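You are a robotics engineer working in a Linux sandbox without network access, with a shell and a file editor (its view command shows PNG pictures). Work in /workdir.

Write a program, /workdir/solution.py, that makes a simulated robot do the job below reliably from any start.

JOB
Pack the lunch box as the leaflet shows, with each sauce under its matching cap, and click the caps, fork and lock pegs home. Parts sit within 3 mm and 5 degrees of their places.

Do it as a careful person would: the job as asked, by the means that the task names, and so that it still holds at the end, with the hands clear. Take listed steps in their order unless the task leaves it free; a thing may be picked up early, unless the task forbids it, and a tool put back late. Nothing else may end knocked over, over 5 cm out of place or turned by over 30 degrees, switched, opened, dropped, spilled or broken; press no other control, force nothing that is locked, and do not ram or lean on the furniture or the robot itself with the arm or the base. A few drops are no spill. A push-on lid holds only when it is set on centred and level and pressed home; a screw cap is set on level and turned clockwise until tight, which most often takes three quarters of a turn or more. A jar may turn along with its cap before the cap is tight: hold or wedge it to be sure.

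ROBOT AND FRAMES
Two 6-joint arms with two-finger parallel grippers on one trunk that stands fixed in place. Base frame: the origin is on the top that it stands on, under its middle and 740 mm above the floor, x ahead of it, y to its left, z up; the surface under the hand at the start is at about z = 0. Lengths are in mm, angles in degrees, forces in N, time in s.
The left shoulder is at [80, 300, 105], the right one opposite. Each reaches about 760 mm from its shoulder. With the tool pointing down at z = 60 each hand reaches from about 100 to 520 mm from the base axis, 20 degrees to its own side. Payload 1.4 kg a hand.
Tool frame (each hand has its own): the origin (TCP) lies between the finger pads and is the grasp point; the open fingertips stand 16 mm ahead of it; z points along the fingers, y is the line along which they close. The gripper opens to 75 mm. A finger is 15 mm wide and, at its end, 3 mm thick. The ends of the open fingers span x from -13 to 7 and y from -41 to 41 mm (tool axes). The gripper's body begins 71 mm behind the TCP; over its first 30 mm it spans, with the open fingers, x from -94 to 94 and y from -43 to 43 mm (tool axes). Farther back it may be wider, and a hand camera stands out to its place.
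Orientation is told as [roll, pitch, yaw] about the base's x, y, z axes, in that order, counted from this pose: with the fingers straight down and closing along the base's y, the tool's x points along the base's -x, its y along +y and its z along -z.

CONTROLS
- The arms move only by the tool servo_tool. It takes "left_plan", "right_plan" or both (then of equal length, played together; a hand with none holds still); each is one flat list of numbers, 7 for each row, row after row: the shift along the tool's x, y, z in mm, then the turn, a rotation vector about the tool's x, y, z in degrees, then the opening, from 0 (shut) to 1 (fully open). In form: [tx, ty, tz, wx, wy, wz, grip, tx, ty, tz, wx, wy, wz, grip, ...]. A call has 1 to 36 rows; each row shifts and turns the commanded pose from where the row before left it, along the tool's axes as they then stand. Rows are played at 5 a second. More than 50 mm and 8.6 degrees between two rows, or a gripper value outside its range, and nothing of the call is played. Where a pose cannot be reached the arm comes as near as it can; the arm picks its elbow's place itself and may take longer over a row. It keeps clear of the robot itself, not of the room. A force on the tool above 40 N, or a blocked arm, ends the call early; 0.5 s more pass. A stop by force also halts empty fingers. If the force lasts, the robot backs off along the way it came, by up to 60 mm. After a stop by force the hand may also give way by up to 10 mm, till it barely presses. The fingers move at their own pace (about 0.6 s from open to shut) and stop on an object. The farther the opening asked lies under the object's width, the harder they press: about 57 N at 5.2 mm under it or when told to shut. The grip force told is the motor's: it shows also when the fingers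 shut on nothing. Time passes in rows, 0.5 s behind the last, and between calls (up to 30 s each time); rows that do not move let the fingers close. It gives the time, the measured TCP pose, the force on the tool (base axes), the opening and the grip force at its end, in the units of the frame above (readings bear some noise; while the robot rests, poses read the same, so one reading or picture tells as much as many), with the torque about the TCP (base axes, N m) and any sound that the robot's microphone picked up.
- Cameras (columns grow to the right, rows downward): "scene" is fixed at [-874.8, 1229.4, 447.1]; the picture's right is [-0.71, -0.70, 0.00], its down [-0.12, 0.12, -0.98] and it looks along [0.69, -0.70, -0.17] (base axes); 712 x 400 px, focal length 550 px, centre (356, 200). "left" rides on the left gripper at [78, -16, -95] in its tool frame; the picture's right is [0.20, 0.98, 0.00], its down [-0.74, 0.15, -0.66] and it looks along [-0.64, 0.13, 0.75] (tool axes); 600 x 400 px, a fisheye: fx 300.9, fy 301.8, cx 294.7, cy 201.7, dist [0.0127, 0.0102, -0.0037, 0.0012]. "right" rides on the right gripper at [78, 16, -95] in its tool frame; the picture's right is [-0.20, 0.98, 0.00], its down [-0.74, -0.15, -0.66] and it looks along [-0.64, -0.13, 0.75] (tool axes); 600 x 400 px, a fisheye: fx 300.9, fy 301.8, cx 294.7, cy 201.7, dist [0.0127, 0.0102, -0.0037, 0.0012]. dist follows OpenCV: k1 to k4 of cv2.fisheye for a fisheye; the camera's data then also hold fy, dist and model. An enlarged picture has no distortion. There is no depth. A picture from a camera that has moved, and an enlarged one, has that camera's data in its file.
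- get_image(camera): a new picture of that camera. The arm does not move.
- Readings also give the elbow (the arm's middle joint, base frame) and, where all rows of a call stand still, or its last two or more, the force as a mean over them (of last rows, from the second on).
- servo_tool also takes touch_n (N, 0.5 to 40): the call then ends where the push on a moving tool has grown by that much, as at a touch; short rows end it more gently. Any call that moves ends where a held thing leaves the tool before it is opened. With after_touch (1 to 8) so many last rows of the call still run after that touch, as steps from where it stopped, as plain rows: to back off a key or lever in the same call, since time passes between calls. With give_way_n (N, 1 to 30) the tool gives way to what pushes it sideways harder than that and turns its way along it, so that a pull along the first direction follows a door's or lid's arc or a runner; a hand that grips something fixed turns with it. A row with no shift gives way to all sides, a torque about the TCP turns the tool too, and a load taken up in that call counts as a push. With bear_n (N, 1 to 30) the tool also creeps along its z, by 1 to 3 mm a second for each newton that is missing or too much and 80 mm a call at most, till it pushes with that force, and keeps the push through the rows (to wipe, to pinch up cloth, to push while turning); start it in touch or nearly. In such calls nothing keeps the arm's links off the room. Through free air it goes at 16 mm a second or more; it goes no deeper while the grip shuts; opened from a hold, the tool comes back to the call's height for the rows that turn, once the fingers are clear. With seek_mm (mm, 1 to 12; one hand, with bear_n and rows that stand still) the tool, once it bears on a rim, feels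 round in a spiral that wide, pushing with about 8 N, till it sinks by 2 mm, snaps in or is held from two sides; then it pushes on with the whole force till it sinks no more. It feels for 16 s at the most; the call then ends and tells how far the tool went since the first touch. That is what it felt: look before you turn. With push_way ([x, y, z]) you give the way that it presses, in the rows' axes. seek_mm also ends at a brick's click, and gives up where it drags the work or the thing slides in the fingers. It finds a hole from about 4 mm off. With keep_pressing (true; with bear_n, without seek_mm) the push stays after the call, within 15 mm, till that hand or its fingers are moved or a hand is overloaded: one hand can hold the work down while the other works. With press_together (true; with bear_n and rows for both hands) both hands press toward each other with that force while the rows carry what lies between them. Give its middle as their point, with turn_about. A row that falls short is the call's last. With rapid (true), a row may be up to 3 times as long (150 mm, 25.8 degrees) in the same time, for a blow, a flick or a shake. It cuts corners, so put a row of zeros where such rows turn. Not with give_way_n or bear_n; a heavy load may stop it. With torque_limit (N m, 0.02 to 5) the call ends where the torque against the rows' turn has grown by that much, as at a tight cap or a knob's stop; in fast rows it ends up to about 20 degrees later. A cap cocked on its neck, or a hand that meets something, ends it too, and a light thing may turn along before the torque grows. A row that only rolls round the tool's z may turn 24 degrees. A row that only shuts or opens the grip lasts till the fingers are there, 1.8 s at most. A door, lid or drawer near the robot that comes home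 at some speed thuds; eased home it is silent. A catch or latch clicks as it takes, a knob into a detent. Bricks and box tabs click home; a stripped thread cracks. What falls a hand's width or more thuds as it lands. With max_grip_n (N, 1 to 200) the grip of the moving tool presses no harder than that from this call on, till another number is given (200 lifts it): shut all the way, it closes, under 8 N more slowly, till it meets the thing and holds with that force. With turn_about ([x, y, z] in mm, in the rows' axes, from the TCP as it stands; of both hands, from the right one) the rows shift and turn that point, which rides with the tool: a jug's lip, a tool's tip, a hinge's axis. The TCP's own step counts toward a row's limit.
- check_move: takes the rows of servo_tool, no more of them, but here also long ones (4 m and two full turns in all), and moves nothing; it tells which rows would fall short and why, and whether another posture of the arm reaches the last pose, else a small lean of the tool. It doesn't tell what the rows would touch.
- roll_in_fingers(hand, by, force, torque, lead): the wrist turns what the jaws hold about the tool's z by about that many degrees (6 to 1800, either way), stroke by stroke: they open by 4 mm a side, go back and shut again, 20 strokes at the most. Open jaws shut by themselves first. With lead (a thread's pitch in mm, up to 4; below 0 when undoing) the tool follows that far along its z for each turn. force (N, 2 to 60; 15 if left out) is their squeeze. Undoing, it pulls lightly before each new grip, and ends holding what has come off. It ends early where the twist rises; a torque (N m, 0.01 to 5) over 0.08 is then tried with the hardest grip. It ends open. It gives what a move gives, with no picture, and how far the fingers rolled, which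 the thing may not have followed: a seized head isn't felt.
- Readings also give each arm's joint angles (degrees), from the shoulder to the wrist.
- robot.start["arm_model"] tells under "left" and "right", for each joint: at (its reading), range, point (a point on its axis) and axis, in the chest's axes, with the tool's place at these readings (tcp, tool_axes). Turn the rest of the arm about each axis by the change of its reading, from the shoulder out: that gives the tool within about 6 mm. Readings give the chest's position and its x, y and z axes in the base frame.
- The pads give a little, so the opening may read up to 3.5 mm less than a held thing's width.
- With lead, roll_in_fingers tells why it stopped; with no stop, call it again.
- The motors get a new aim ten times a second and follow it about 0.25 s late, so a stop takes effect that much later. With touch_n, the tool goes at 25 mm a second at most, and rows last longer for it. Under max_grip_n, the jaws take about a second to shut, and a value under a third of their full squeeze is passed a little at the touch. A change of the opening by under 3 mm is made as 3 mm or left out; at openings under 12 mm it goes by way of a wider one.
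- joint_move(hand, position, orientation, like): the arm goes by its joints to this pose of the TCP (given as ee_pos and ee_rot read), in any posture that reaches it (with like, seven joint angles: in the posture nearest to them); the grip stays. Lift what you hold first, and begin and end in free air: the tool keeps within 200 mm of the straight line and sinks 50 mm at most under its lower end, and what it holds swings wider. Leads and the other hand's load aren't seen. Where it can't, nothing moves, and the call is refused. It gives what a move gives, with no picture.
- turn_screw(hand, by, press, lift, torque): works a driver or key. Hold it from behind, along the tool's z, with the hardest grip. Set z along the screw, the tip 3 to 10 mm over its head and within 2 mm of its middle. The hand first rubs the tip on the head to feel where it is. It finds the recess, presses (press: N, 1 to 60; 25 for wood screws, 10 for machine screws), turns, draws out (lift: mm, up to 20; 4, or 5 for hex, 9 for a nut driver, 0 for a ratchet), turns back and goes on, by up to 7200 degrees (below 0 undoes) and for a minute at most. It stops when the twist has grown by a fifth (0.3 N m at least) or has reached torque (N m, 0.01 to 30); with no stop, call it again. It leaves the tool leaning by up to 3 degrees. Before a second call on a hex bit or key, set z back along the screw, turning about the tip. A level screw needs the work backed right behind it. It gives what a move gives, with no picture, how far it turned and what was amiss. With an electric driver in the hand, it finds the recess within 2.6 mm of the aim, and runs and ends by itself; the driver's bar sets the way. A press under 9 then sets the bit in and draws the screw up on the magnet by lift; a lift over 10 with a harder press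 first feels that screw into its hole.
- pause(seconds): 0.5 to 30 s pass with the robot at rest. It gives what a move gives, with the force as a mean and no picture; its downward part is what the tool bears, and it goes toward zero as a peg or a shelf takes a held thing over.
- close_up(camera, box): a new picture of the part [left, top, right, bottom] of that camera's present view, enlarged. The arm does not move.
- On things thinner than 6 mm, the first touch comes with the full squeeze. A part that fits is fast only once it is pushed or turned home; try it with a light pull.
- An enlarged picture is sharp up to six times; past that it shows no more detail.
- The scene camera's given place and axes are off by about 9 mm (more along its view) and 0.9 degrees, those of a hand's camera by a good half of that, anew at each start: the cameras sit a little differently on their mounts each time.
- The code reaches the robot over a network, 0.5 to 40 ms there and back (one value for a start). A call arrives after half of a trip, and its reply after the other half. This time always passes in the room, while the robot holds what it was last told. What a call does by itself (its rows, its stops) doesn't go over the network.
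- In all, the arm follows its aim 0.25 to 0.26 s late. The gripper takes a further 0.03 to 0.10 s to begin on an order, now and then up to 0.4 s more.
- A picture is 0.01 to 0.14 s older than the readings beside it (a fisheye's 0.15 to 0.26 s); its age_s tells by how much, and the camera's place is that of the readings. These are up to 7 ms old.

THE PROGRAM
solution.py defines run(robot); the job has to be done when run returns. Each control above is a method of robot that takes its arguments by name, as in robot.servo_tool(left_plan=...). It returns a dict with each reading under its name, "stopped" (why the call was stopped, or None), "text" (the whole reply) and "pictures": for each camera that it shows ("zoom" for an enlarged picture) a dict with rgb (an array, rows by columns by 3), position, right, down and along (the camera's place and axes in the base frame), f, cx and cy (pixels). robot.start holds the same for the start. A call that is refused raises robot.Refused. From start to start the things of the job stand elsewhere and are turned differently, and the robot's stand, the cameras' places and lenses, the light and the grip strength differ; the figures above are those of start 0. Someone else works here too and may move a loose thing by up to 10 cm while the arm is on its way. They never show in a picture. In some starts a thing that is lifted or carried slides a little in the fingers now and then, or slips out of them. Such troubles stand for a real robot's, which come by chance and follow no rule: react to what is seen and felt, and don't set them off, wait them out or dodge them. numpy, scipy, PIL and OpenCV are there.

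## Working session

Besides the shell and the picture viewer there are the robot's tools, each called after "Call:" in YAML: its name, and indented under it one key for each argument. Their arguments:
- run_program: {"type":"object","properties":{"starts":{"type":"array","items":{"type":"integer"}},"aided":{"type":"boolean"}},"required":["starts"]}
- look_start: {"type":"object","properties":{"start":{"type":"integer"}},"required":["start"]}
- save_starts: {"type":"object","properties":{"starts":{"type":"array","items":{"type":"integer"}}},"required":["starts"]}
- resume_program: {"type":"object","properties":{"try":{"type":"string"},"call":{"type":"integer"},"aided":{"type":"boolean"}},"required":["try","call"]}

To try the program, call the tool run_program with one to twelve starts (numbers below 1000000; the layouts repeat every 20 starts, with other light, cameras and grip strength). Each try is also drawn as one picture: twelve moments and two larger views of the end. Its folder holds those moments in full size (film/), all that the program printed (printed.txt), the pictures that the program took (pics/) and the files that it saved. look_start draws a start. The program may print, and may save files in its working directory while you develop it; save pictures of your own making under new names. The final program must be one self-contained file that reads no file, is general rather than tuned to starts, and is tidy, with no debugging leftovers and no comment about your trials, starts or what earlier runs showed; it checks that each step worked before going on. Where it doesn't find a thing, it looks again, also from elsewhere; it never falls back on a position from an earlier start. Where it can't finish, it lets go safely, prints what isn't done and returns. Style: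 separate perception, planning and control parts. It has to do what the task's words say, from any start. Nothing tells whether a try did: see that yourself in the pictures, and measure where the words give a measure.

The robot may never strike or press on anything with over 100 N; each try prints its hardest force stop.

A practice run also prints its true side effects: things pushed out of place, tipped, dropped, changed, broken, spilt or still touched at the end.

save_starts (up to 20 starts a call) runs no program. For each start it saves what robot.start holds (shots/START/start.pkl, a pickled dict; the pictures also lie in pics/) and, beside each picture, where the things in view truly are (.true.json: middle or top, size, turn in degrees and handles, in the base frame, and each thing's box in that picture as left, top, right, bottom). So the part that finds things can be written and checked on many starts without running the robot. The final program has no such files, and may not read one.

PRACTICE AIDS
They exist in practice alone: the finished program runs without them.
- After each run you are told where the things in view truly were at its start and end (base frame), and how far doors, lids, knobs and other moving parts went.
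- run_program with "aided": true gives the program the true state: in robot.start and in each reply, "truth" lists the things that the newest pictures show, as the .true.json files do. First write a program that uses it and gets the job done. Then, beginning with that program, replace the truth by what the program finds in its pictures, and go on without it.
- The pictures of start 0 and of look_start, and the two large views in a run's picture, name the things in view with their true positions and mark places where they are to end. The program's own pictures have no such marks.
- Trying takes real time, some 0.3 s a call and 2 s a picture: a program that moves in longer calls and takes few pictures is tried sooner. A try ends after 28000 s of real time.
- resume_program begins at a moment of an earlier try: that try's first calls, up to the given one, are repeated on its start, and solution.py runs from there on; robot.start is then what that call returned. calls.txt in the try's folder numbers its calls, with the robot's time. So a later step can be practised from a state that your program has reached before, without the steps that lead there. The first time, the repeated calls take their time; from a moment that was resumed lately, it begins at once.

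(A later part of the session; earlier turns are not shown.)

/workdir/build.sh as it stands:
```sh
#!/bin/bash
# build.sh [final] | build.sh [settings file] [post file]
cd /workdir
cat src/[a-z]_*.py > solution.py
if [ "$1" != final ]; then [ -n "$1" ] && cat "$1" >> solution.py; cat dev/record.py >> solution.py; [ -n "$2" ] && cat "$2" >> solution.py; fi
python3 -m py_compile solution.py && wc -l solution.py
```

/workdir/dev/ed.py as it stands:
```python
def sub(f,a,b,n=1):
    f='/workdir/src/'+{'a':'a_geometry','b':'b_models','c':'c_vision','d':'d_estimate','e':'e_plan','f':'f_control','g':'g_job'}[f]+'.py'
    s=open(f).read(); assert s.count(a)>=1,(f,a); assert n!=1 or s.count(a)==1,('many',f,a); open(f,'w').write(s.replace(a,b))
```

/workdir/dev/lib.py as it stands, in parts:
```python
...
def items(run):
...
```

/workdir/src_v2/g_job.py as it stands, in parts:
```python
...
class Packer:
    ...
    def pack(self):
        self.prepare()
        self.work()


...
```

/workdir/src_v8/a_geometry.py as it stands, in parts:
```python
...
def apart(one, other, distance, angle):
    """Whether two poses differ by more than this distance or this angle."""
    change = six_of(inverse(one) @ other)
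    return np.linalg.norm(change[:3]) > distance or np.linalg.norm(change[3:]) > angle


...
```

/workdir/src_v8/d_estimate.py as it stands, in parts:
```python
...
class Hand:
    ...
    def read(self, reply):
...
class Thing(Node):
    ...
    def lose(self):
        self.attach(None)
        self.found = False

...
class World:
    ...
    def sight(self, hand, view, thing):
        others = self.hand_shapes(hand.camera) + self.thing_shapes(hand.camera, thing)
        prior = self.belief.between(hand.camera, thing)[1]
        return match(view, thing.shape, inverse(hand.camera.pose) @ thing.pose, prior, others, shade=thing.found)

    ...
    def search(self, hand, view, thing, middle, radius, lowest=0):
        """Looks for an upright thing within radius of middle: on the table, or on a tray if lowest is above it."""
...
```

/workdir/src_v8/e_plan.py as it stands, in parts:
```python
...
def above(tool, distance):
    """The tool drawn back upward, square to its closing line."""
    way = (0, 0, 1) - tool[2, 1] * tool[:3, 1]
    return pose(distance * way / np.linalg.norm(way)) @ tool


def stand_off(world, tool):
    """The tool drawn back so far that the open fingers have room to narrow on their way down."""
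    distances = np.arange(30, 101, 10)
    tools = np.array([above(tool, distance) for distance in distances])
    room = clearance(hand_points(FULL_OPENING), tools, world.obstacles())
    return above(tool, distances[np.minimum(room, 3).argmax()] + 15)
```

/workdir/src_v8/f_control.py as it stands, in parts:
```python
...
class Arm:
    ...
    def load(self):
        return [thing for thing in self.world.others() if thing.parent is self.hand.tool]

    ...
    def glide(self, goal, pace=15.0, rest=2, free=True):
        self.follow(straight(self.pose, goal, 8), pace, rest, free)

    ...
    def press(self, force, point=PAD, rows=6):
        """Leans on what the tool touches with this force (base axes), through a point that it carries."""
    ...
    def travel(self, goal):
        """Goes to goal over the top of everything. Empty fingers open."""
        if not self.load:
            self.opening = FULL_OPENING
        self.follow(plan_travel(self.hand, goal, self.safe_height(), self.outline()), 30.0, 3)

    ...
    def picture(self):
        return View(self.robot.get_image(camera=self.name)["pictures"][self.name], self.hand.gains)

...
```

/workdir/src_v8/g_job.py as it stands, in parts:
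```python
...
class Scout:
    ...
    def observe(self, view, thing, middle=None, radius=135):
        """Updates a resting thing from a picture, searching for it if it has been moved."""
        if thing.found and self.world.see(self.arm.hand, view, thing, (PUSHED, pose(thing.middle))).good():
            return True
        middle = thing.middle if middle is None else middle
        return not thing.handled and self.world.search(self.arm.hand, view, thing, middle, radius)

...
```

```bash
cd /workdir && cat src/d_estimate.py
```

```text
# ======================================================================================
# Perception: where the arms and the things are
# ======================================================================================

# Doubts are standard deviations of a shift (x, y, z) and a turn (about x, y, z).
SLACK = np.array([0.5, 0.5, 0.5, 0.12, 0.12, 0.12])
PICTURE_DOUBT = np.array([0.1, 0.1, 0.1, 0.08, 0.08, 0.05])
BASE_BACKLASH = 0.12


class Belief:
    """A Kalman filter over the errors of all poses, the arms' own included."""

    def __init__(self):
        self.nodes, self.spread = [], np.zeros((0, 0))

    def enrol(self, node):
        self.nodes.append(node)
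        self.spread = np.pad(self.spread, (0, 6))
        return slice(len(self.spread) - 6, len(self.spread))

    def between(self, camera, node):
        """How the errors move node as the camera sees it, and the covariance of that."""
        frame = node.pose
        rates = node.rates(frame) - camera.rates(frame)
        return rates, rates @ self.spread @ rates.T + np.diag((node.vagueness * PICTURE_DOUBT) ** 2)

    def learn(self, camera, node, found):
        """Takes in a match of node, whatever prior it was made with."""
        inv = np.linalg.inv
        rates, prior = self.between(camera, node)
        after = inv(inv(found.spread) - inv(found.prior) + inv(prior))
        gain = self.spread @ rates.T @ inv(prior)
        change = after @ inv(found.spread) @ found.change
        goal = inverse(camera.pose) @ node.pose @ pose_of(rates @ gain @ change)
        for _ in range(3):
            for each in self.nodes:
                each.correct(gain[each.slot] @ change)
            change = six_of(inverse(node.pose) @ camera.pose @ goal)
        self.spread -= gain @ (prior - after) @ gain.T
        self.spread = (self.spread + self.spread.T) / 2


class Node:
    """An uncertain pose relative to a parent that carries it along, or to the base frame."""
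    vagueness = 1.0

    def __init__(self, belief, parent, local, doubt):
        self.belief, self.slot = belief, belief.enrol(self)
        self.reset(parent, local, doubt)

    @property
    def pose(self):
        return self.parent.pose @ self.local if self.parent else self.local

    def own_rates(self, frame):
        return adjoint(inverse(frame) @ self.pose)

    def rates(self, frame):
        """How each error of the belief moves this node, in the axes of frame."""
        rates = self.parent.rates(frame) if self.parent else np.zeros((6, len(self.belief.spread)))
        rates[:, self.slot] = self.own_rates(frame)
        return rates

    def correct(self, change):
        self.local = self.local @ pose_of(change)

    def reset(self, parent, local, doubt):
        self.parent, self.local = parent, local
        self.fade(0, doubt)

    def fade(self, share, doubt):
        """Keeps only a share of what was known of this error; the rest is new, with this doubt."""
        self.belief.spread[self.slot] *= share
        self.belief.spread[:, self.slot] *= share
        self.loosen(np.sqrt(1 - share ** 2) * np.array(doubt))

    def loosen(self, doubt, frame=None):
        """Adds doubt, given in the node's own axes or in those of frame."""
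        spread = np.diag(doubt) if frame is None else adjoint(inverse(self.pose) @ frame) * doubt
        self.belief.spread[self.slot, self.slot] += spread @ spread.T

    def attach(self, parent):
        """Hands the node to another parent, where it is."""
        frame, change = self.pose, np.eye(len(self.belief.spread))
        change[self.slot] = self.rates(frame) - (parent.rates(frame) if parent else 0)
        self.belief.spread = change @ self.belief.spread @ change.T
        self.parent, self.local = parent, inverse(parent.pose) @ frame if parent else frame


class Joints(Node):
    """An arm's joints; their errors are the offsets of their readings."""

    def __init__(self, belief, foot, side, angles):
        super().__init__(belief, foot, np.eye(4), (0.7, 1, 1, 3, 3, 4))
        self.side, self.angles, self.offsets, self.stand = side, angles, np.zeros(6), inverse(foot.local)
        self.correct(0)

    def own_rates(self, frame):
        root = inverse(frame) @ self.parent.pose @ self.stand
        return np.array([adjoint(root @ joint)[:, 3:] @ axis for joint, axis in self.axes]).T

    def correct(self, change):
        self.offsets = self.offsets + change
        tool, self.axes = chain(self.side, self.angles + self.offsets)
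        self.local = self.stand @ tool


def angles_read(reply, name):
    axes = Rotation.from_euler("xyz", reply[f"{name}_ee_rot"], degrees=True).as_matrix()
    return joints_for(SIDES[name], pose(reply[f"{name}_ee_pos"], axes) @ DOWN)


class Hand:
    """Where an arm's tool and camera truly are, as far as readings and pictures tell."""

    def __init__(self, belief, name, start):
        self.name, self.side = name, SIDES[name]
        foot = Node(belief, None, pose(shoulder(self.side) * (1, 1, 0)), (10, 7, 6, 0.5, 1, 0.1))
        self.joints = Joints(belief, foot, self.side, angles_read(start, name))
        self.flange = Node(belief, self.joints, np.eye(4), (0.3, 0.3, 2.5, 0.1, 0.1, 0.1))
        self.tool = Node(belief, self.flange, np.eye(4), SLACK)
        self.camera = Node(belief, self.tool, camera_mount(self.side), (3.5, 3.5, 6.5, 0.3, 0.3, 0.3))
        self.gains = colour_gains(start["pictures"][name])
        self.failures = []  # poses of the tool at which taking or leaving the present part went wrong
        self.read(start)

    def read(self, reply):
        angles = angles_read(reply, self.name)
        angles[0] += np.clip(self.joints.angles[0] - angles[0], -BASE_BACKLASH, BASE_BACKLASH)
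        share = np.exp(-np.linalg.norm(angles - self.joints.angles) / 40)
        self.joints.angles, self.opening = angles, reply[f"{self.name}_width"]
        self.joints.correct(0)
        self.tool.local = pose_of(share * six_of(self.tool.local))
        self.tool.fade(share, SLACK)

    @property
    def shape(self):
        return hand_shape(round(max(self.opening, 0) * 5) / 5)

    @property
    def root(self):
        """The base frame, as this arm's foot has it."""
        return self.joints.parent.pose @ self.joints.stand

    def angles_for(self, tools):
        """The readings at which the tool truly has these poses."""
        flanges = inverse(self.root) @ tools @ inverse(self.flange.local @ self.tool.local)
        return joints_for(self.side, flanges) - self.joints.offsets

    def tool_at(self, angles):
        return self.root @ chain(self.side, angles + self.joints.offsets)[0] @ self.flange.local @ self.tool.local


class Thing(Node):
    """A thing of the job. It counts as found for as long as pictures bear out its pose."""

    def __init__(self, belief, kind):
        super().__init__(belief, None, np.eye(4), np.zeros(6))
        self.kind, self.name, self.vagueness = kind, kind.name, kind.vagueness
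        self.found = self.handled = False

    @property
    def held(self):
        return self.parent is not None and not isinstance(self.parent, Thing)

    @property
    def shape(self):
        return self.held and self.kind.in_hand or self.kind.shape_at(self.pose)

    @property
    def middle(self):
        return carry(self.pose, (0, 0, self.kind.shape.height / 2))

    def lose(self):
        self.attach(None)
        self.found = False

    def reframe(self, vector):
        """Turns the axes of a thing about its middle. It looks the same that way, and carries nothing."""
        half, change = self.kind.shape.height / 2, np.eye(len(self.belief.spread))
        other = pose((0, 0, half), turn(vector)) @ pose((0, 0, -half))
        change[self.slot, self.slot] = adjoint(inverse(other))
        self.belief.spread = change @ self.belief.spread @ change.T
        self.local = self.local @ other


class World:
    """The hands and the things, kept up to date from pictures."""

    def __init__(self, start):
        self.belief = Belief()
        self.hands = {name: Hand(self.belief, name, start) for name in SIDES}
        self.things, self.holders = [], []

    def add(self, kind):
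        self.things.append(Thing(self.belief, kind))
        return self.things[-1]

    def others(self, *left_out):
        return [thing for thing in self.things if thing.found and thing not in left_out]

    def obstacles(self, *left_out):
        """What takes up room, as (shape, pose)."""
        return [(thing.shape, thing.pose) for thing in self.others(*left_out) if not thing.held] + self.holders

    def occupied(self, places, left_out):
        """Whether each place lies well inside one of the other things."""
        depths = [solid.distance(carry(inverse(thing.pose), places))
                  for thing in self.others(left_out) for solid in thing.shape.bulk]
        return np.min(depths + [np.zeros(len(places))], axis=0) < -4

    def floor(self, places):
        """The height of what lies under each place: a tray, the box's floor or the table."""
        height = np.zeros(len(places))
        for vessel in self.others():
            if vessel.kind in (TRAY, BOX):
                inside = vessel.shape.looks[0].distance(carry(inverse(vessel.pose), level(places[:, :2], 7))) < 0
                height[inside] = 4
        return height

    def hand_shapes(self, camera):
        return [(hand.shape, inverse(camera.pose) @ hand.tool.pose) for hand in self.hands.values()]

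    def thing_shapes(self, camera, left_out):
        return [(thing.shape, inverse(camera.pose) @ thing.pose) for thing in self.others(left_out)]

    def shot(self, hand, view, thing):
        return Shot(view, hand.camera.pose, self.hand_shapes(hand.camera), self.thing_shapes(hand.camera, thing))

    def sight(self, hand, view, thing):
        others = self.hand_shapes(hand.camera) + self.thing_shapes(hand.camera, thing)
        prior = self.belief.between(hand.camera, thing)[1]
        return match(view, thing.shape, inverse(hand.camera.pose) @ thing.pose, prior, others, shade=thing.found)

    def see_fingers(self, hand, view):
        """Learns how the camera sits on the hand from the outline of the fingers."""
        prior = self.belief.between(hand.camera, hand.tool)[1]
        found = match(view, hand.shape, inverse(hand.camera.local), prior)
        if found.support > 0.5:
            self.belief.learn(hand.camera, hand.tool, found)

    def see(self, hand, view, thing, shaken=None, repeated=False):
        """Updates a thing that is about where it is expected, or, if that fits better, off by the doubt shaken.

        A repeated view of the same kind tells nothing new unless it plainly shows that the thing has moved.
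        """
        before = self.belief.spread.copy()
        found = self.sight(hand, view, thing)
        if shaken is not None:
            thing.loosen(*shaken)
            again = self.sight(hand, view, thing)
            if again.beats(found) and (not repeated or again.support > min(0.85, found.support + 0.25)):
                found, repeated = again, False
            else:
                self.belief.spread = before
        if found.good() and not repeated:
            self.belief.learn(hand.camera, thing, found)
        return found

    def search(self, hand, view, thing, middle, radius, lowest=0):
        """Looks for an upright thing within radius of middle: on the table, or on a tray if lowest is above it."""
        known = thing.parent, thing.local, thing.found, self.belief.spread.copy()
        step = np.clip(thing.shape.radius / 16, 2.5, 10)
        places = grid(middle, radius, step)
        before, thing.found = thing.pose, False
        places = level(places, self.floor(places))
        free = ~self.occupied(places + (0, 0, thing.kind.shape.height / 2), thing)
        places = places[free & (places[:, 2] >= lowest)] + (0, 0, 0.75 * thing.kind.rest)
        rise, tilt, turns = 0.2 + 0.4 * thing.kind.rest, 12 / thing.shape.radius, bool(thing.kind.period)
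        tried = []
        for _, frame in likely_poses(self.shot(hand, view, thing), thing.kind, places, step):
            turned = yaw_of(before) - yaw_of(frame)
            frame = frame @ flat_pose(0, 0, 0, turned - wrap(turned, thing.kind.period) if turns else turned)
            thing.reset(None, frame, (step, step, rise, tilt, tilt, 6 * turns))
            found = self.sight(hand, view, thing)
            whole = found.sure() and found.weakest > 0.55 and found.length > 2 * thing.shape.radius
            if whole and not self.occupied(thing.middle[None] + frame[:3, :3] @ found.change[:3], thing)[0]:
                tried.append((found, frame))
        thing.parent, thing.local, thing.found, self.belief.spread = known
        if tried:
            found, frame = max(tried, key=lambda entry: entry[0].support + entry[0].weakest - 0.008 * entry[0].surprise)
            thing.reset(None, frame, (200, 200, rise, tilt, tilt, 60 * turns))
            self.belief.learn(hand.camera, thing, found)
            thing.found = True
        return bool(tried)

    def locate(self, thing, shots, middle, radius, ruled_out=()):
        """The best fit to these pictures of a thing that may lie anyhow, on anything, or None."""
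        kind, step = thing.kind, np.clip(thing.kind.shape.radius / 9, 3, 6)
        places = grid(middle, radius, step)
        top = np.zeros(len(places))
        for shape, frame in self.obstacles(thing):
            near = outside(shape, frame, places) < kind.shape.radius
            top[near] = np.maximum(top[near], extent(shape.corners, frame)[1])
        places = np.concatenate([level(places[top >= height - 12], height) for height in (2, 18, 36, 54, 72)])
        guessed = [(*guess, shots[first:] + shots[:first])
                   for roll, pitch in kind.lies for first, shot in enumerate(shots[:2])
                   for guess in likely_poses(shot, kind, places, step, turn((0, pitch, 0)) @ turn((roll, 0, 0)), 3)]
        taken = [other.middle for other in [*self.others(thing), *ruled_out] if other.kind is kind]
        fits, favour = [], 4 * kind.shape.radius ** 0.5 * len(shots)  # for lying square, and again for lying low
        for _, frame, in_turn in sorted(guessed, key=lambda guess: -guess[0])[:8 + 4 * len(shots)]:
            fits.append(Fit(kind, frame, (4, 4, 9, 12, 12, 8), in_turn))
            if np.abs(frame[2, :3]).max() > 0.99:
                fits.append(Fit(kind, frame, (4, 4, 9, 1, 1, 8), in_turn, favour))
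        fits = [fit for fit in fits if fit.sightings and not self.occupied(fit.middle[None], thing)[0]
                and all(np.linalg.norm(fit.middle - place) > 15 for place in taken)]
        for fit in sorted(fits, key=lambda fit: -fit.merit)[:3]:
            gap = extent(kind.shape.corners, fit.frame)[0] - self.floor(fit.middle[None])[0]
            if abs(gap) < 10:
                square = np.abs(fit.frame[2, :3]).max() > 0.997
                doubt = (3, 3, 0.4, 1, 1, 3) if square else (3, 3, 1.5, 4, 4, 3)
                fits.append(Fit(kind, lifted(fit.frame, -gap), doubt, fit.shots, favour * (2 if square else 0.5)))
        return max(fits, key=lambda fit: (len(fit.sightings) > 0, fit.merit), default=None)

    def adopt(self, hand, thing, fit):
        """Takes a fit to the hand's last pictures for the thing's pose."""
        kind, before = thing.kind, thing.pose
        thing.reset(hand.camera, inverse(hand.camera.pose) @ fit.frame, np.zeros(6))
        self.belief.spread[thing.slot, thing.slot] = fit.spread
        thing.attach(None)
        thing.found, on_edge = True, tilt_of(fit.frame) > 60
        if kind.hollow and (fit.frame[:3, 2] @ before[:3, 2] < 0 if on_edge else fit.shows_rim()):
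            thing.reframe((180, 0, 0))
        if kind in DIVIDERS and on_edge and fit.relief(4.7, 20.7) > fit.relief(30, 46):
            thing.reframe((180, 0, 0))  # the handle is at the other edge
        if not kind.period:  # a round thing gets a level y axis
            thing.reframe((0, 0, np.degrees(np.arctan2(thing.pose[2, 1], thing.pose[2, 0]))))
        if kind is WRAP:  # it is nearly round, and rolls back onto its flat side once it is turned a little
            roll = np.degrees(np.arctan2(thing.pose[2, 1], thing.pose[2, 2]))
            thing.reframe((np.clip(roll, -20, 20) - roll, 0, 0))

    def read_marks(self, hand, view, box):
        """The colours that mark the three rings, or None. Turns the box's frame so that they lie at -y."""
        camera = inverse(box.pose) @ hand.camera.pose
        hidden = view.covered(self.hand_shapes(hand.camera))
        for way in BOTH:
            spots = level(way * np.array(POT_RINGS), 4.5)
            pixels = view.pixels(carry(inverse(camera), spots))
            blocked = np.min([solid.entry(camera[:3, 3], spots) for solid in box.shape.bulk], axis=0) < 1
            if (view.shows(pixels) & ~sample(hidden, pixels) & ~blocked).all():
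                rgb = sample(view.rgb, pixels)
                colours = min(itertools.permutations(POTS), key=lambda order: sum(map(unlikeness, rgb, order)))
                if all(unlikeness(pixel, colour) < unlikeness(pixel, "teal") for pixel, colour in zip(rgb, colours)):
                    box.reframe((0, 0, 90 - 90 * way))
                    return colours
        return None
```

```bash
cd /workdir && grep -n "^class Match" -A110 src/c_vision.py
```

```text
172:class Match:
173-    """A correction of a thing's pose (in its own axes), and how well the outline bears it out."""
174-    change: np.ndarray
175-    prior: np.ndarray  # the covariance of the pose before
176-    spread: np.ndarray  # and after
177-    support: float = 0.0  # the share of the visible outline that was found
178-    length: float = 0.0  # its length
179-    weakest: float = 0.0  # that share among the parts that fix its place along x, or else along y
180-    in_view: float = 0.0  # the length of the visible outline
181-    surprise: float = 0.0  # the correction's square, measured by the prior
182-
183-    def good(self):
184-        return self.support > 0.55 and self.length > 15 and self.surprise < 40
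185-
186-    def sure(self):
187-        return self.good() and self.support > 0.72 and self.surprise < 20
188-
189-    def evidence(self, prior):
190-        """The log-likelihood of what was seen, had the pose's covariance been prior."""
191-        inv = np.linalg.inv
192-        information, pull = inv(self.spread) - inv(self.prior), inv(self.spread) @ self.change
193-        narrowing = np.linalg.slogdet(np.eye(6) + prior @ information)[1]
194-        return 0.5 * (pull @ inv(information + inv(prior)) @ pull - narrowing)
195-
196-    def beats(self, other):
197-        """Whether this match, made with more doubt than the other, explains the picture clearly better."""
198-        likelier = self.good() and self.evidence(self.prior) > self.evidence(other.prior) + 2.5
199-        return self.good() and self.support > other.support + (-0.02 if likelier else 0.1)
200-
201-
202-def guesses(rates, offsets, worth, spread, noise, count=120):
203-    """Pose corrections that each agree with a few borders drawn by chance."""
204-    dice = np.random.default_rng(len(rates))
205-    changes, spreads = np.zeros((count, len(spread))), np.tile(spread, (count, 1, 1))
206-    chance = worth.max(1) + 1e-6
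207-    for _ in range(14):
208-        point = dice.choice(len(rates), count, p=chance / chance.sum())
209-        pull = np.einsum("hij,hj->hi", spreads, rates[point])
210-        variance = (pull * rates[point]).sum(1) + (2 * noise[point]) ** 2
211-        miss = offsets[point] - (rates[point] * changes).sum(1)[:, None]
212-        odds = np.c_[worth[point] * np.exp(-0.5 * miss ** 2 / variance[:, None]), np.full(count, 0.05)]
213-        drawn = (odds.cumsum(1) < dice.random(count)[:, None] * odds.sum(1)[:, None]).sum(1)
214-        gain = pull * ((drawn < miss.shape[1]) / variance)[:, None]
215-        changes += gain * miss[np.arange(count), np.minimum(drawn, miss.shape[1] - 1)][:, None]
216-        spreads -= gain[:, :, None] * pull[:, None, :]
217-    return changes
218-
219-
220-def refine(changes, rates, offsets, worth, stiffness, noise, weight, widths):
221-    """Draws each correction toward the borders near it; gives them with their merits and information."""
222-    for width in widths:
223-        miss = offsets - (changes @ rates.T)[:, :, None]
224-        near = worth * np.exp(-0.5 * (miss / (width * noise[:, None])) ** 2)
225-        share = near / (near.sum(2, keepdims=True) + 0.15) * (weight / noise ** 2)[:, None]
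226-        information = np.einsum("hn,ni,nj->hij", share.sum(2), rates, rates, optimize=True) + stiffness
227-        changes = np.linalg.solve(information, ((share * offsets).sum(2) @ rates)[..., None])[..., 0]
228-    merit = 2 * weight * np.log1p(near.max(2) / 0.15).sum(1) - 0.5 * ((changes @ stiffness) * changes).sum(1)
229-    return changes, merit, information
230-
231-
232-def match(view, shape, frame, spread, others=(), shade=True):
233-    """Fits a thing's outline to the picture, starting from frame with the covariance spread."""
234-    prior = block_diag(spread, 1.0)
235-    stiffness, change = np.linalg.inv(prior), np.zeros(7)
236-    for widest in (45, 10, 4, 2.5):
237-        contour = Contour(view, shape, frame @ pose_of(change), others)
238-        if len(contour.points) < 8:
239-            return Match(np.zeros(6), spread, spread)
240-        rates = slopes(lambda step: (view.pixels(carry(frame @ pose_of(change[:6] + step), contour.points))
241-                                     * contour.normals).sum(1), 6)
242-        blurred = np.isin(contour.colours, ("clear", "rim"))
243-        rates = np.c_[rates, np.hypot(0.25, 0.1 * contour.scale) * (1 + blurred)]  # how much fatter it may look
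244-        noise = np.hypot(0.3, 0.12 * contour.scale)
245-        doubt = np.sqrt(((rates @ prior) * rates).sum(1)).max()
246-        reach = np.ceil(np.clip(3 * doubt + 2, 2.5, widest))
247-        offsets, worth = contour.borders(view, reach, shade)
248-        offsets += (rates[:, :6] @ change[:6])[:, None]
249-        weight = min(0.5, 40 / len(rates))
250-        changes = change[None]
251-        if reach > 4:
252-            changes = np.r_[changes, guesses(rates, offsets, worth, prior, noise)]
253-            changes, merit, _ = refine(changes, rates, offsets, worth, stiffness, noise, weight, (4,))
254-            changes = changes[np.argsort(-merit)[:12]]
255-        changes, merit, information = refine(changes, rates, offsets, worth, stiffness, noise, weight, (3, 2, 1.5, 1.5))
256-        change = changes[merit.argmax()]
257-    found = ((np.abs(offsets - (rates @ change)[:, None]) < 2.5 * noise[:, None]) & (worth > 0.15)).any(1)
258-    needed = np.where(np.isin(contour.colours, FAINT), 0.25, 1.0)
259-    sideways, lengths = needed[:, None] * (rates[:, :2] / contour.scale[:, None]) ** 2, 4 * needed / contour.scale
260-    return Match(change[:6], spread, np.linalg.inv(information[merit.argmax()])[:6, :6],
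261-                 support=found @ needed / needed.sum(), length=found @ lengths, in_view=lengths.sum(),
262-                 weakest=(found @ sideways / (sideways.sum(0) + 1)).min(), surprise=change @ stiffness @ change)
263-
264-
265-def sample(layer, pixels):
266-    columns, rows = np.moveaxis(pixels.round().astype(int), -1, 0)
267-    return layer[rows.clip(0, layer.shape[0] - 1), columns.clip(0, layer.shape[1] - 1)]
268-
269-
270-@dataclass
271-class Shot:
272-    """A picture, its camera's pose, and the hands and the other things as (shape, pose in the camera's axes)."""
273-    view: View
274-    camera: np.ndarray
275-    hands: list
276-    known: list
277-
278-
279-def resting(shape, axes):
280-    """The pose with these axes at which the shape's mark is over the origin and its lowest point level with it."""
281-    frame = pose(axes=axes) @ pose((0, 0, -(shape.mark or (0, 0))[1]))
282-    return lifted(frame, -extent(shape.corners, frame)[0])
```

```bash
cd /workdir && cat dev/record.py | head -150; cat dev/res.sh; cat dev/x_slip.py
```

```text
# ---- development recorder ----
import pickle, traceback, time
LOG = []; WALL = {}; T0 = time.time()
class Recorder:
    def __init__(self, robot):
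        self._r = robot; self.start = robot.start; self.Refused = robot.Refused; self.n = 0
        self._log('start', {}, robot.start)
    def _log(self, name, kw, r):
        s = dict(r); s['pictures'] = {c: {k: v for k, v in p.items() if k != 'rgb'} for c, p in (r.get('pictures') or {}).items()}
        LOG.append((name, kw, s))
    def __getattr__(self, name):
        def call(**kw):
            t0 = time.time(); r = getattr(self._r, name)(**kw); WALL[name] = WALL.get(name, 0) + time.time() - t0; self._log(name, kw, r); return r
        return call
NOTES = []
def note(*a, **k): NOTES.append((len(LOG) - 1, a, k))
_sight = World.sight
def sight(self, hand, view, thing):
    m = _sight(self, hand, view, thing); cam = inverse(hand.camera.pose)
    note('sight', thing.kind.name, hand=hand.name, frame=cam @ thing.pose, change=m.change, prior=m.prior, spread=m.spread, support=m.support, length=m.length, surprise=m.surprise,
         found=thing.found, held=thing.held, gains=hand.gains, camera=hand.camera.pose,
         hands=[(h.opening, cam @ h.tool.pose) for h in self.hands.values()], others=[(t.kind.name, cam @ t.pose) for t in self.others(thing)])
    return m
World.sight = sight
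_shot = World.shot
def shot(self, hand, view, thing):
    cam = inverse(hand.camera.pose)
    note('shot', thing.kind.name, hand=hand.name, camera=hand.camera.pose, gains=hand.gains,
         hands=[(h.opening, cam @ h.tool.pose) for h in self.hands.values()], others=[(t.kind.name, cam @ t.pose) for t in self.others(thing)])
    return _shot(self, hand, view, thing)
World.shot = shot
_send = Arm.send
def send(self, aims, rest):
    ok = _send(self, aims, rest)
    note('send', self.name, aim=self.aim.copy(), q=self.hand.joints.angles.copy(), sag=self.sag.copy(), pose=self.pose, ok=ok); return ok
Arm.send = send
VERBOSE = globals().get('VERBOSE', 1)
SEEN = {}
_see = World.see
def see(self, hand, view, thing, *a):
    SEEN[thing.name] = m = _see(self, hand, view, thing, *a); return m
World.see = see
TRACE = []
def say(text, level=1):
    TRACE.append(text)
    if VERBOSE >= level: print(text, end='')
def after(cls, name, text, level=1):
    f = getattr(cls, name)
    def g(self, *a, **k):
        r = f(self, *a, **k)
        say(text(self, r, *a, **k), level)
        return r
    setattr(cls, name, g)
def _n(v, d=1): return '[' + ' '.join(f'{x:.{d}f}' for x in np.ravel(v)) + ']'
def _s(t): m = SEEN.get(t.name); return f'{m.support:.2f}/{m.length:.0f}' if m else '-'
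def _at(): return f'@{len(LOG) - 1}'
def _extra(arm): return arm.reply.get('heard') or ''
def _truth(name, place):
    key = {'lock peg': 'peg'}.get(name, name.replace(' cap', ' pot cap'))
    for _, _, r in LOG[::-1][:3]:
        ts = [t for t in r.get('truth') or [] if key in t['name'] and ('cap' in key) == ('cap' in t['name'])]
        if ts:
            t = min(ts, key=lambda t: np.linalg.norm(t['centre'] - place)); return f" true {_n(t['centre'], 0)} {t.get('tilt')}"
    return ''
def _lean(tool): return f"yaw {yaw_of(tool @ DOWN):.0f} lean {np.degrees(np.arcsin(-tool[2, 0])):.0f} roll {np.degrees(np.arcsin(tool[2, 1])):.0f}"
after(Handler, 'take', lambda s, r, step: f"{step.part.name}{_at()} {s.arm.name} {_s(step.part)} {_lean(s.arm.pose)} w {s.arm.hand.opening} F {s.arm.reply[s.arm.name + '_finger_force']}"
      + (f" -> {_n(step.spot[:3, 3], 0)} tilt {tilt_of(step.spot):.0f} {_lean(step.spot @ step.grasp.holds[0])}" if step.spot is not None else '') + '\n')
after(Handler, 'watch', lambda s, r, step, **k: f"  see{_at()} {_s(step.part)} {_s(s.box)} {_s(step.host)} chg {_n(SEEN[step.part.name].change)} off {_n(step.offset())}\n", 2)
after(Handler, 'lower', lambda s, r, step, rise: f"  down{_at()} {_n(step.offset())} F {s.arm.reply[s.arm.name + '_force']} {_extra(s.arm)}\n" if rise < step.guide else '')
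after(Arm, 'press', lambda s, r, force, *a: f"  press{_at()} {-force[2]:.0f} z {s.pose[2, 3]:.1f} F {s.reply[s.name + '_force']} {_extra(s)}\n")
after(Handler, 'inspect', lambda s, r, step: f"  set{_at()} {step.part.name} {r} {_s(step.part)} {_n(step.error())} {'CLICK' * step.clicked}\n")
after(Handler, 'drag', lambda s, r, *a: f"drag {s.arm.name} -> {_n(s.box.pose[:2, 3])} {yaw_of(s.box.pose):.0f}\n")
def _located(s, fit, thing, shots, *a):
    note('fit', thing.kind.name, frame=fit and fit.frame)
    return f"  locate{_at()} {len(shots)} " + (f"m {fit.merit:.0f} n {len(fit.sightings)} {_n(carry(fit.frame, (0, 0, thing.kind.shape.height / 2)), 0)} {tilt_of(fit.frame):.0f}\n" if fit else 'none\n')
after(World, 'locate', _located)
after(Scout, 'find', lambda s, r, thing, *a: f"found {thing.name}{_at()} {_n(thing.middle, 0)} {tilt_of(thing.pose):.0f}{_truth(thing.name, thing.middle)}\n", 0)
after(Packer, 'prepare', lambda s, r: f"missing {[t.name for t in s.world.things if not t.found]} box {_n(s.box.pose[:2, 3])} {yaw_of(s.box.pose):.0f}{_at()}\n", 0)
_recover = Arm.recover
def recover(self, trouble):
    TRACE.append(f'TROUBLE{_at()} {trouble}\n'); print(_at(), end=' '); return _recover(self, trouble)
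Arm.recover = recover
RESUME = globals().get('RESUME')
_KINDS = {k.name: k for k in [TRAY, BOX, CLOSED_BOX, ICE_PACK, WRAP, LONG_DIVIDER, SHORT_DIVIDER, *POTS.values(), *CAPS.values(), SHAKER, LID, FORK, PEG]}
class _Save(pickle.Pickler):
    def persistent_id(self, o):
        if isinstance(o, type) and globals().get(o.__name__) is o and o.__module__ == Packer.__module__: return ('class', o.__name__)
        if isinstance(o, Kind): return ('kind', o.name)
        if isinstance(o, Shape): return ('holder', [k.name for k in _KINDS.values() if k.holder is o][0])
        if isinstance(o, Recorder): return ('robot', '')
        if isinstance(o, dict) and 'pictures' in o: return ('reply', '')
def _load(path, robot):
    class Load(pickle.Unpickler):
        def persistent_load(self, p):
            return {'class': lambda n: globals()[n], 'kind': lambda n: _KINDS[n], 'holder': lambda n: _KINDS[n].holder, 'robot': lambda n: robot, 'reply': lambda n: robot.start}[p[0]](p[1])
    return Load(open(path, 'rb')).load()
_advance = Packer.advance
def advance(self, step):
    say(f'[{self.steps.index(step)}{_at()}] ')
    _Save(open(f'ck{len(LOG) - 1 + globals().get("BASE", 0)}.pkl', 'wb')).dump(self)
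    return _advance(self, step)
Packer.advance = advance
def _resume(robot):
    packer = _load(RESUME, robot)
    colours = [c for s in packer.steps for c in POTS if s.kind is POTS[c]]
    for old, new in zip(packer.steps, leaflet_steps(colours)):
        old.__dict__.update({k: v for k, v in new.__dict__.items() if k not in ('part', 'host', 'goal', 'grasp', 'spot', 'clicked', 'misses')})
    for t in packer.world.hands.values(): t.__dict__.setdefault('failures', [])
    try: packer.work()
    except Stuck as e: print('STUCK', e); packer.finish()
_run = run
def run(robot):
    try: (_resume if RESUME else _run)(Recorder(robot))
    except Exception: print(traceback.format_exc()[-500:])
    finally: TRACE.append(f'wall {time.time() - T0:.0f} cpu {time.process_time():.0f} { {k: round(v) for k, v in WALL.items()} }\n'); pickle.dump((LOG, NOTES), open('log.pkl', 'wb')); open('trace.txt', 'w').write(''.join(TRACE))
np.set_printoptions(suppress=True, linewidth=200)
#!/bin/bash
# res.sh RUN CALL "settings" [post]
cd /workdir; d=$(ls -d runs/$1*); ls $d/ck$2.pkl || exit
printf "VERBOSE=0\nRESUME='/workdir/$d/ck$2.pkl';BASE=$2\n$3\n" > dev/r.py; ./build.sh dev/r.py $4; date

# ---- experiment: open the fingers at a random moment of the first carry of some steps ----
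_dice = np.random.default_rng(SEED); _left = {}
_send2 = Arm.send
def send2(self, aims, rest):
    k = _left.get('step')
    if self.load and k in WHICH and len(aims):
        n = _left.setdefault(k, int(_dice.integers(*SPAN)))
        if 0 <= n < len(aims):
            _left[k] = -1
            if n: _send2(self, aims[:n], 0)
            self.opening = self.hand.opening + 9
            things = self.load
            try: _send2(self, aims[n:n + 1], 1)
            except Trouble: pass
            raise Trouble(f'DROP {things[0].name} at {_n(self.pose[:3, 3], 0)}')
        if n >= 0: _left[k] = n - len(aims)
    return _send2(self, aims, rest)
Arm.send = send2
_carry = Packer.carry_out
def carry2(self, step):
    k = _left['step'] = self.steps.index(step)
    if k > LAST: raise Stuck('end of test')
    t0 = time.time(); _carry(self, step); say(f'OK {step.part.name} {time.time() - t0:.0f}s\n', 0)
Packer.carry_out = carry2

_adv = Packer.advance
def adv2(self, step):
    if len(LOG) - _left.setdefault(('t', _left['step']), len(LOG)) > globals().get('BUDGET', 220): raise Stuck('too long')
    return _adv(self, step)
Packer.advance = adv2
```

```bash
cd /workdir && cat > dev/trust.py <<'E'
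import glob,re,pickle,os,sys
rows=[]
for d in sorted(glob.glob('runs/0[3-9]*_start*')):
    if not os.path.exists(d+'/trace.txt') or not os.path.exists(d+'/log.pkl'): continue
    t=open(d+'/trace.txt').read()
    fs=list(re.finditer(r'found ([a-z ]+)@(\d+)([^\n]*)\n([^\n]*)',t))
    if not fs: continue
    try: L,N=pickle.load(open(d+'/log.pkl','rb'))
    except Exception: continue
    for m in fs:
        name,n,nxt=m[1],int(m[2]),m[4]
        k=re.search(r'@(\d+)',nxt)
        if not k or not (nxt.startswith(name) or nxt.startswith('TROUBLE')): continue
        S={}
        for i,a,kw in N:
            if a[0]=='sight' and a[1]==name and n<i<=int(k[1]): S.setdefault(i,[]).append((kw['support'],kw['length']))
        if not S: continue
        first=S[min(S)]
        if max(s for s,_ in first)<0.56: print(d[5:],name,n,[[f'{s:.2f}/{l:.0f}' for s,l in v] for v in S.values()],nxt[:60])
E
OMP_NUM_THREADS=1 python3 dev/trust.py | cut -c1-230
```

```text
051_start39 fork 595 [['0.00/0', '0.00/0'], ['0.00/0', '0.00/0']] TROUBLE@605 the fork is not in the fingers
056_start69 ice pack 106 [['0.00/0', '0.00/1'], ['0.00/0', '0.00/1']] TROUBLE@118 the ice pack is not in the fingers
056_start79 fork 578 [['0.15/50', '0.18/59'], ['0.16/50', '0.16/47']] fork@587 right 0.16/50 yaw 91 lean -1 roll 4 w 11.1 F 28.2
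```

```bash
cd /workdir && grep -n -A24 "fork@5" runs/056_start79/trace.txt | head -50 | cut -c1-200; python3 dev/v.py 056_start79 | grep -A14 "^57[0-9] " | cut -c1-120 | head -24
```

```text
79:[12@552] fork@561 right 0.89/304 yaw 86 lean -35 roll 0 w 11.5 F 27.1 -> [306 -364 4] tilt 0 yaw 90 lean -35 roll 0
80-[12@571]   locate@574 1 m 350 n 1 [306 -367 10] 1
81-  locate@578 3 m 1056 n 3 [306 -368 9] 4
82:found fork@578 [306 -368 9] 4 true [309 -366 10] 0
83:fork@587 right 0.16/50 yaw 91 lean -1 roll 4 w 11.1 F 28.2
84-  see@591 0.26/56 1.00/606 1.00/606 chg [0.8 -0.2 0.4 -0.5 -15.6 2.4] off [-0.6 0.1 30.4 -0.3 -0.0 0.0]
85-  see@597 0.28/63 0.98/572 0.98/572 chg [0.3 -0.1 0.9 -0.5 -14.8 2.4] off [0.1 0.0 8.5 0.0 -0.0 -0.0]
86-  down@599 [0.2 -0.5 0.1 -0.1 0.1 -0.1] F [1.4, -0.2, 2.2] 
87-  set@608 fork False 0.18/64 [0.0 0.0 0.0] 
88-[12@608]   locate@610 1 none
89-  locate@612 1 m 168 n 1 [130 -41 78] 3
90-  locate@616 3 m 740 n 3 [130 -41 78] 3
91-found fork@616 [130 -41 78] 3 true [131 -40 78] 3
92-fork@626 right 0.99/190 yaw 15 lean 9 roll 0 w 11.1 F 26.2
93-  see@629 0.99/135 0.99/549 0.99/549 chg [0.2 -0.5 1.5 -0.3 -1.0 -0.7] off [-0.1 -1.6 30.2 -0.2 -0.8 -0.6]
94-  see@634 1.00/135 0.98/525 0.98/525 chg [-0.1 0.1 -0.4 -0.2 0.2 0.2] off [0.3 0.1 7.0 -0.2 0.1 -0.0]
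95-  down@636 [0.8 -0.1 1.9 0.0 -0.1 0.1] F [-0.1, -0.8, 2.8] 
96-  set@641 fork True 0.97/184 [0.3 0.5 0.9] 
97-  press@649 8 z 102.2 F [-0.6, -0.3, 7.6] 
98-  press@650 14 z 101.4 F [0.6, -0.3, 15.3] 
99-  press@651 20 z 100.0 F [0.0, 0.9, 21.4] snap
100-  set@654 fork True 0.98/291 [1.2 2.0 3.1] CLICK
101-[13@654] lock peg@665 left 1.00/59 yaw -105 lean 17 roll 0 w 16.6 F 44.1 -> [358 -52 0] tilt 0 yaw -45 lean 18 roll 0
102-[13@676]   locate@678 1 m 73 n 1 [360 -54 15] 0
103-  locate@683 3 m 141 n 2 [359 -54 15] 1
104-found lock peg@683 [359 -54 15] 1 true [360 -53 15] 0
105-lock peg@694 right 1.00/57 yaw 20 lean 12 roll 0 w 16.6 F 43.5
106-  see@697 1.00/33 0.90/648 0.90/648 chg [0.6 0.2 1.5 0.4 -0.7 0.0] off [-1.2 0.6 49.7 0.3 -0.8 -0.1]
107-  see@704 1.00/37 0.92/516 0.92/516 chg [0.2 0.0 0.2 -0.2 0.2 -0.0] off [-0.1 -1.3 18.4 -0.2 0.0 0.2]
574 622_right.png closed box:0.00 closed box:0.00
576 624_right.png 
578 627_right.png 
581 630_right.png fork:0.15 fork:0.18
583 632_right.png fork:0.16 fork:0.16
591 640_right.png fork:0.26 fork:0.23 closed box:1.00 closed box:1.00
597 646_right.png fork:0.28 fork:0.14 closed box:0.98 closed box:0.98
604 653_right.png closed box:0.99 closed box:0.99 fork:0.19 fork:0.26
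606 655_right.png closed box:0.91 closed box:0.91 fork:0.17 fork:0.24
608 658_right.png closed box:0.94 closed box:0.94 fork:0.18 fork:0.28
610 660_right.png closed box:0.89 closed box:0.88
612 662_right.png closed box:0.94 closed box:0.95
614 664_right.png 
616 666_right.png 
618 668_right.png fork:0.99 fork:1.00
620 670_right.png fork:0.99 fork:1.00
629 679_right.png fork:0.99 fork:0.99 closed box:0.99 closed box:0.99
```

```bash
cd /workdir && cat runs/04[5-9]*/trace.txt runs/05*/trace.txt | grep -oE "[a-z ]+@[0-9]+ (left|right) [0-9.]+/[0-9]+" | awk '{n=split($NF,a,"/"); print a[1], $0}' | sort -n | head -14; cat runs/04[5-9]*/trace.txt runs/05*/trace.txt | grep -cE "@[0-9]+ (left|right) [0-9.]+/[0-9]+"; cat src/f_control.py
```

```text
0.16 fork@587 right 0.16/50
0.52  mayo pot@324 left 0.52/81
0.53  mayo pot@306 left 0.53/84
0.53  mayo pot@308 left 0.53/83
0.57  mayo pot@282 left 0.57/87
0.57  mayo pot@314 left 0.57/88
0.58  mayo pot@328 left 0.58/91
0.58  mayo pot@377 left 0.58/88
0.59  mayo pot@291 left 0.59/92
0.60  mayo pot@329 left 0.60/93
0.61  mayo pot@348 left 0.61/92
0.63  mayo pot@320 left 0.63/97
0.63  mayo pot@324 left 0.63/98
0.63  mayo pot@437 left 0.63/99
695


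# ======================================================================================
# Control
# ======================================================================================

FRICTION = np.array([0.21, 0.5, 0.42, 0.22, 0.19, 0.17])  # how far each joint trails its aim, degrees
STIFFNESS = np.array([1.4, 1.4, 1.4, 0.175, 0.175, 0.175])  # N m for each degree beyond that
MOST_ROWS = 36


class Arm:
    """Moves one soft arm to true poses, aiming ahead of its joints' friction and sag."""

    def __init__(self, robot, world, name):
        self.robot, self.world, self.name, self.hand = robot, world, name, world.hands[name]
        self.aim, self.sag = self.hand.joints.angles.copy(), np.zeros(6)
        self.opening, self.squeeze, self.reply, self.clicks = FULL_OPENING, 200.0, robot.start, 0
        self.view_yaws = []

    @property
    def pose(self):
        return self.hand.tool.pose

    @property
    def load(self):
        return [thing for thing in self.world.others() if thing.parent is self.hand.tool]

    def send(self, aims, rest):
        """Plays one row for each set of joint aims, then rows at rest."""
        if len(aims):
            aims = [*np.linspace(self.aim, aims[0], int(np.abs(aims[0] - self.aim).sum() / 7) + 2)[1:], *aims[1:]]
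        frames = [chain(self.hand.side, angles)[0] for angles in [self.aim, *aims]]
        rows = [six_of(inverse(a) @ b) for a, b in zip(frames, frames[1:])] + [np.zeros(6)] * rest
        rows = np.c_[np.array(rows), np.full(len(rows), self.opening / FULL_OPENING)]
        for first in range(0, len(rows), MOST_ROWS):
            plan = {f"{self.name}_plan": rows[first:first + MOST_ROWS].ravel().tolist()}
            try:
                self.reply = self.robot.servo_tool(**plan, max_grip_n=float(self.squeeze))
            except self.robot.Refused as refusal:
                self.aim = self.hand.joints.angles + self.sag
                raise Trouble(f"a move was refused: {refusal}") from None
            for hand in self.world.hands.values():
                hand.read(self.reply)
            self.clicks += any(sound in str(self.reply.get("heard")) for sound in ("click", "snap"))
            if self.reply["stopped"]:
                self.aim = self.hand.joints.angles.copy()
                raise Trouble(self.reply["stopped"])
            if "out of reach" in self.reply["text"]:
                self.aim = self.hand.joints.angles + self.sag
                raise Trouble(f"the {self.name} arm fell short")
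        self.aim = aims[-1] if len(aims) else self.aim

    def follow(self, tools, pace, rest=2, free=True):
        """Takes the tool along these poses at pace mm a row. In free air it learns the arm's sag."""
        now = self.hand.joints.angles
        path = np.r_[now[None], self.hand.angles_for(np.asarray(tools))]
        if np.isnan(path).any():
            raise Trouble(f"the {self.name} arm cannot reach")
        path = path.clip(JOINT_RANGE[:, 0] + 1, JOINT_RANGE[:, 1] - 1)
        places = np.array([chain(self.hand.side, angles)[0][:3, 3] for angles in path])
        turns = np.abs(np.diff(path, axis=0))
        lengths = np.maximum(np.linalg.norm(np.diff(places, axis=0), axis=1) / pace, turns.sum(1) / min(pace / 2, 6))
        lengths = np.r_[0, np.cumsum(lengths + 1e-6)]
        count = int(1.1 * lengths[-1]) + 1 + 2 * (lengths[-1] > 2)
        speeds = np.minimum(np.minimum(np.arange(count) + 1, count - np.arange(count)), 2.5)
        at = np.cumsum(speeds) / speeds.sum() * lengths[-1]
        path = np.array([np.interp(at, lengths, joint) for joint in path.T]).T
        path = np.where(np.abs(path - now).max(0) < 0.07, now, path)
        drag, aims = np.clip((self.aim - now - self.sag) / FRICTION, -1, 1), []
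        for before, angles in zip(np.r_[now[None], path], path):
            drag = np.clip(drag + (angles - before) / 0.1, -1, 1)
            aims.append(angles + self.sag + FRICTION * drag)
        self.send(aims, rest)
        short = np.linalg.norm(places[-1] - chain(self.hand.side, self.hand.joints.angles)[0][:3, 3])
        if free and short > 6 and np.linalg.norm(self.reply[f"{self.name}_force"]) > 12:
            raise Trouble(f"the {self.name} hand met something")
        if free:
            self.sag = np.clip(self.sag + 0.7 * np.clip(path[-1] - self.hand.joints.angles, -1.5, 1.5), -5, 5)

    def glide(self, goal, pace=15.0, rest=2, free=True):
        self.follow(straight(self.pose, goal, 8), pace, rest, free)

    def check_reach(self, goal):
        angles = self.hand.angles_for(goal)
        if not ((angles > JOINT_RANGE[:, 0] - 1) & (angles < JOINT_RANGE[:, 1] + 1)).all():
            raise Trouble(f"the {self.name} arm cannot reach")

    def sink(self, goal, free_above=np.inf):
        """Lowers the tool in short moves to goal, or until something stops it. Above free_above it is in free air."""
        self.check_reach(goal)
        height = self.pose[2, 3] - goal[2, 3]
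        for rise in np.linspace(height, 0, int(abs(height) / 9) + 2)[1:]:
            self.glide(lifted(goal, rise), 5, 1, free=rise > free_above)
            if self.pose[2, 3] - goal[2, 3] - rise > 4:
                break

    def settle(self, goal, within=0.6, tries=5, point=PAD):
        """Corrects the tool's pose until a point that it carries is within so many mm of where goal has it."""
        self.check_reach(goal)
        for _ in range(tries):
            miss = six_of(inverse(goal @ point) @ self.pose @ point)
            if np.linalg.norm(miss[:3] * (1, 1, 0.5)) < within and np.abs(miss[3:]).max() < 0.7 * within:
                break
            self.glide(goal, 6.0, 1)

    def holds(self):
        return self.reply[f"{self.name}_finger_force"] > 1.2 and self.hand.opening > 2

    def grip(self, opening, squeeze=None, rest=2):
        self.opening, self.squeeze = min(opening, FULL_OPENING), squeeze or self.squeeze
        self.send([], rest)

    def press(self, force, point=PAD, rows=6):
        """Leans on what the tool touches with this force (base axes), through a point that it carries."""
        now = self.hand.joints.angles
        tool, joints = chain(self.hand.side, now)
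        at = (tool @ point)[:3, 3]
        torques = np.array([frame[:3, :3] @ axis @ np.cross(at - frame[:3, 3], force) for frame, axis in joints]) / 1000
        aim = now + self.sag + torques / STIFFNESS + FRICTION * np.clip(torques / STIFFNESS / FRICTION, -1, 1)
        rows = max(rows, int(np.abs(aim - self.aim).sum() / 4) + 1)
        self.send(np.linspace(self.aim, aim, rows + 1)[1:], 3)

    def outline(self):
        """Points of the hand and of what it holds, in the tool's axes."""
        held = [carry(thing.local, thing.shape.corners) for thing in self.load]
        return np.concatenate([hand_points(FULL_OPENING)] + held)

    def safe_height(self):
        return max(headroom(self.world.obstacles()), 80) + (0 if self.load else 6)

    def travel(self, goal):
        """Goes to goal over the top of everything. Empty fingers open."""
        if not self.load:
            self.opening = FULL_OPENING
        self.follow(plan_travel(self.hand, goal, self.safe_height(), self.outline()), 30.0, 3)

    def park(self):
        self.travel(flat_pose(240, 310 * self.hand.side, 155) @ DOWN)

    def back_off(self):
        """Lifts the hand straight up, over everything if it can. Empty fingers then open."""
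        rise = max(self.safe_height() - extent(self.outline(), self.pose)[0], 23)
        while rise > 23 and reach_margin(self.hand, lifted(self.pose, rise)) < 1:
            rise -= 5
        self.glide(lifted(self.pose, rise - 8), 10, 0, free=False)
        if not self.load:
            self.opening = FULL_OPENING
        self.glide(lifted(self.pose, 8), 10, 3)

    def recover(self, trouble):
        print(f"Trying again: {trouble}")
        with suppress(Trouble):
            self.send([], 2)
        for thing in [] if self.holds() else self.load:
            thing.lose()
        with suppress(Trouble):
            if not self.load and self.holds():
                self.grip(self.hand.opening + 8)
            self.back_off()

    def picture(self):
        return View(self.robot.get_image(camera=self.name)["pictures"][self.name], self.hand.gains)

    def view_of(self, target, distance=230.0, unlike=1):
        """A picture of target, from another side than so many of the last ones."""
        tool, yaw = plan_view(self.hand, np.asarray(target, float), distance, self.view_yaws[:unlike])
        self.view_yaws.insert(0, yaw)
        try:
            self.travel(tool)
        except Trouble as trouble:
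            self.recover(trouble)
        return self.picture()
```

```bash
cd /workdir && cat > dev/trust2.py <<'E'
import glob,re,pickle,os,sys,collections
out=collections.defaultdict(list)
for d in sorted(glob.glob('runs/05[0-9]*_start*')):
    if not os.path.exists(d+'/trace.txt'): continue
    t=open(d+'/trace.txt').read()
    L,N=pickle.load(open(d+'/log.pkl','rb'))
    S=collections.defaultdict(dict)
    for i,a,kw in N:
        if a[0]=='sight': S[a[1]][i]=max(S[a[1]].get(i,0),kw['support'])
    for m in re.finditer(r'set@\d+ ([a-z ]+) True[^\n]*\n  press@(\d+)',t):
        k=max(i for i in S[m[1]] if i<int(m[2])); out[m[1]].append(round(S[m[1]][k],2))
    e=int(re.search(r'ice pack@(\d+)',t)[1]) if 'ice pack@' in t else 0
    s=re.search(r'missing.*@(\d+)',t)
    if s: out['box'] += [round(v,2) for i,v in S['lunch box'].items() if int(s[1])<i<e]
for k,v in out.items(): print(k,len(v),sorted(v)[:8])
E
OMP_NUM_THREADS=1 python3 dev/trust2.py | cut -c1-230; cat dev/ed.py
```

```text
fork 39 [np.float64(0.72), np.float64(0.75), np.float64(0.76), np.float64(0.77), np.float64(0.78), np.float64(0.8), np.float64(0.82), np.float64(0.83)]
yellow cap 31 [np.float64(0.86), np.float64(0.86), np.float64(0.89), np.float64(0.89), np.float64(0.89), np.float64(0.9), np.float64(0.9), np.float64(0.91)]
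white cap 26 [np.float64(0.55), np.float64(0.88), np.float64(0.89), np.float64(0.91), np.float64(0.91), np.float64(0.92), np.float64(0.93), np.float64(0.94)]
box 113 [np.float64(0.82), np.float64(0.86), np.float64(0.86), np.float64(0.88), np.float64(0.89), np.float64(0.9), np.float64(0.9), np.float64(0.91)]
red cap 24 [np.float64(0.74), np.float64(0.75), np.float64(0.8), np.float64(0.81), np.float64(0.86), np.float64(0.86), np.float64(0.89), np.float64(0.9)]
def sub(f,a,b,n=1):
    f='/workdir/src/'+{'a':'a_geometry','b':'b_models','c':'c_vision','d':'d_estimate','e':'e_plan','f':'f_control','g':'g_job'}[f]+'.py'
    s=open(f).read(); assert s.count(a)>=1,(f,a); assert n!=1 or s.count(a)==1,('many',f,a); open(f,'w').write(s.replace(a,b))
```

```bash
cd /workdir && cat > /tmp/e1.py <<'E'
import sys; sys.path.insert(0,'/workdir/dev')
from ed import sub
sub('g','''    def approach(self, thing, hold, opening):
        """Brings the fingers to just over a hold on a thing, looking on the way."""
        arm, planned, trusted, self.just_found = self.arm, thing.pose, self.just_found is thing, None
        arm.travel(stand_off(self.world, planned @ hold))
        if not self.observe(arm.picture(), thing) and not trusted:
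            thing.lose()
        if thing.found and not apart(planned, thing.pose, 15, 10):
            arm.opening = opening
            arm.glide(above(thing.pose @ hold, 24), 10, 3)
            self.observe(arm.picture(), thing)
''','''    def check_place(self, thing, trusted):
        """Updates a thing from a new picture. A trusted one is only given up if its place shows next to none of it."""
        view = self.arm.picture()
        if not self.observe(view, thing) and (not trusted or self.world.sight(self.arm.hand, view, thing).refutes()):
            thing.lose()

    def approach(self, thing, hold, opening):
        """Brings the fingers to just over a hold on a thing, looking on the way."""
        arm, planned, trusted, self.just_found = self.arm, thing.pose, self.just_found is thing, None
        arm.travel(stand_off(self.world, planned @ hold))
        self.check_place(thing, trusted)
        if thing.found and not apart(planned, thing.pose, 15, 10):
            arm.opening = opening
            arm.glide(above(thing.pose @ hold, 24), 10, 3)
            self.check_place(thing, trusted=True)
''')
sub('c','''    def evidence(self, prior):''','''    def refutes(self):
        return self.in_view > 30 and self.support < 0.3

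    def evidence(self, prior):''')
E
python3 /tmp/e1.py && awk 'length>120' src/*.py; ./build.sh final
```

```text
2424 solution.py
```

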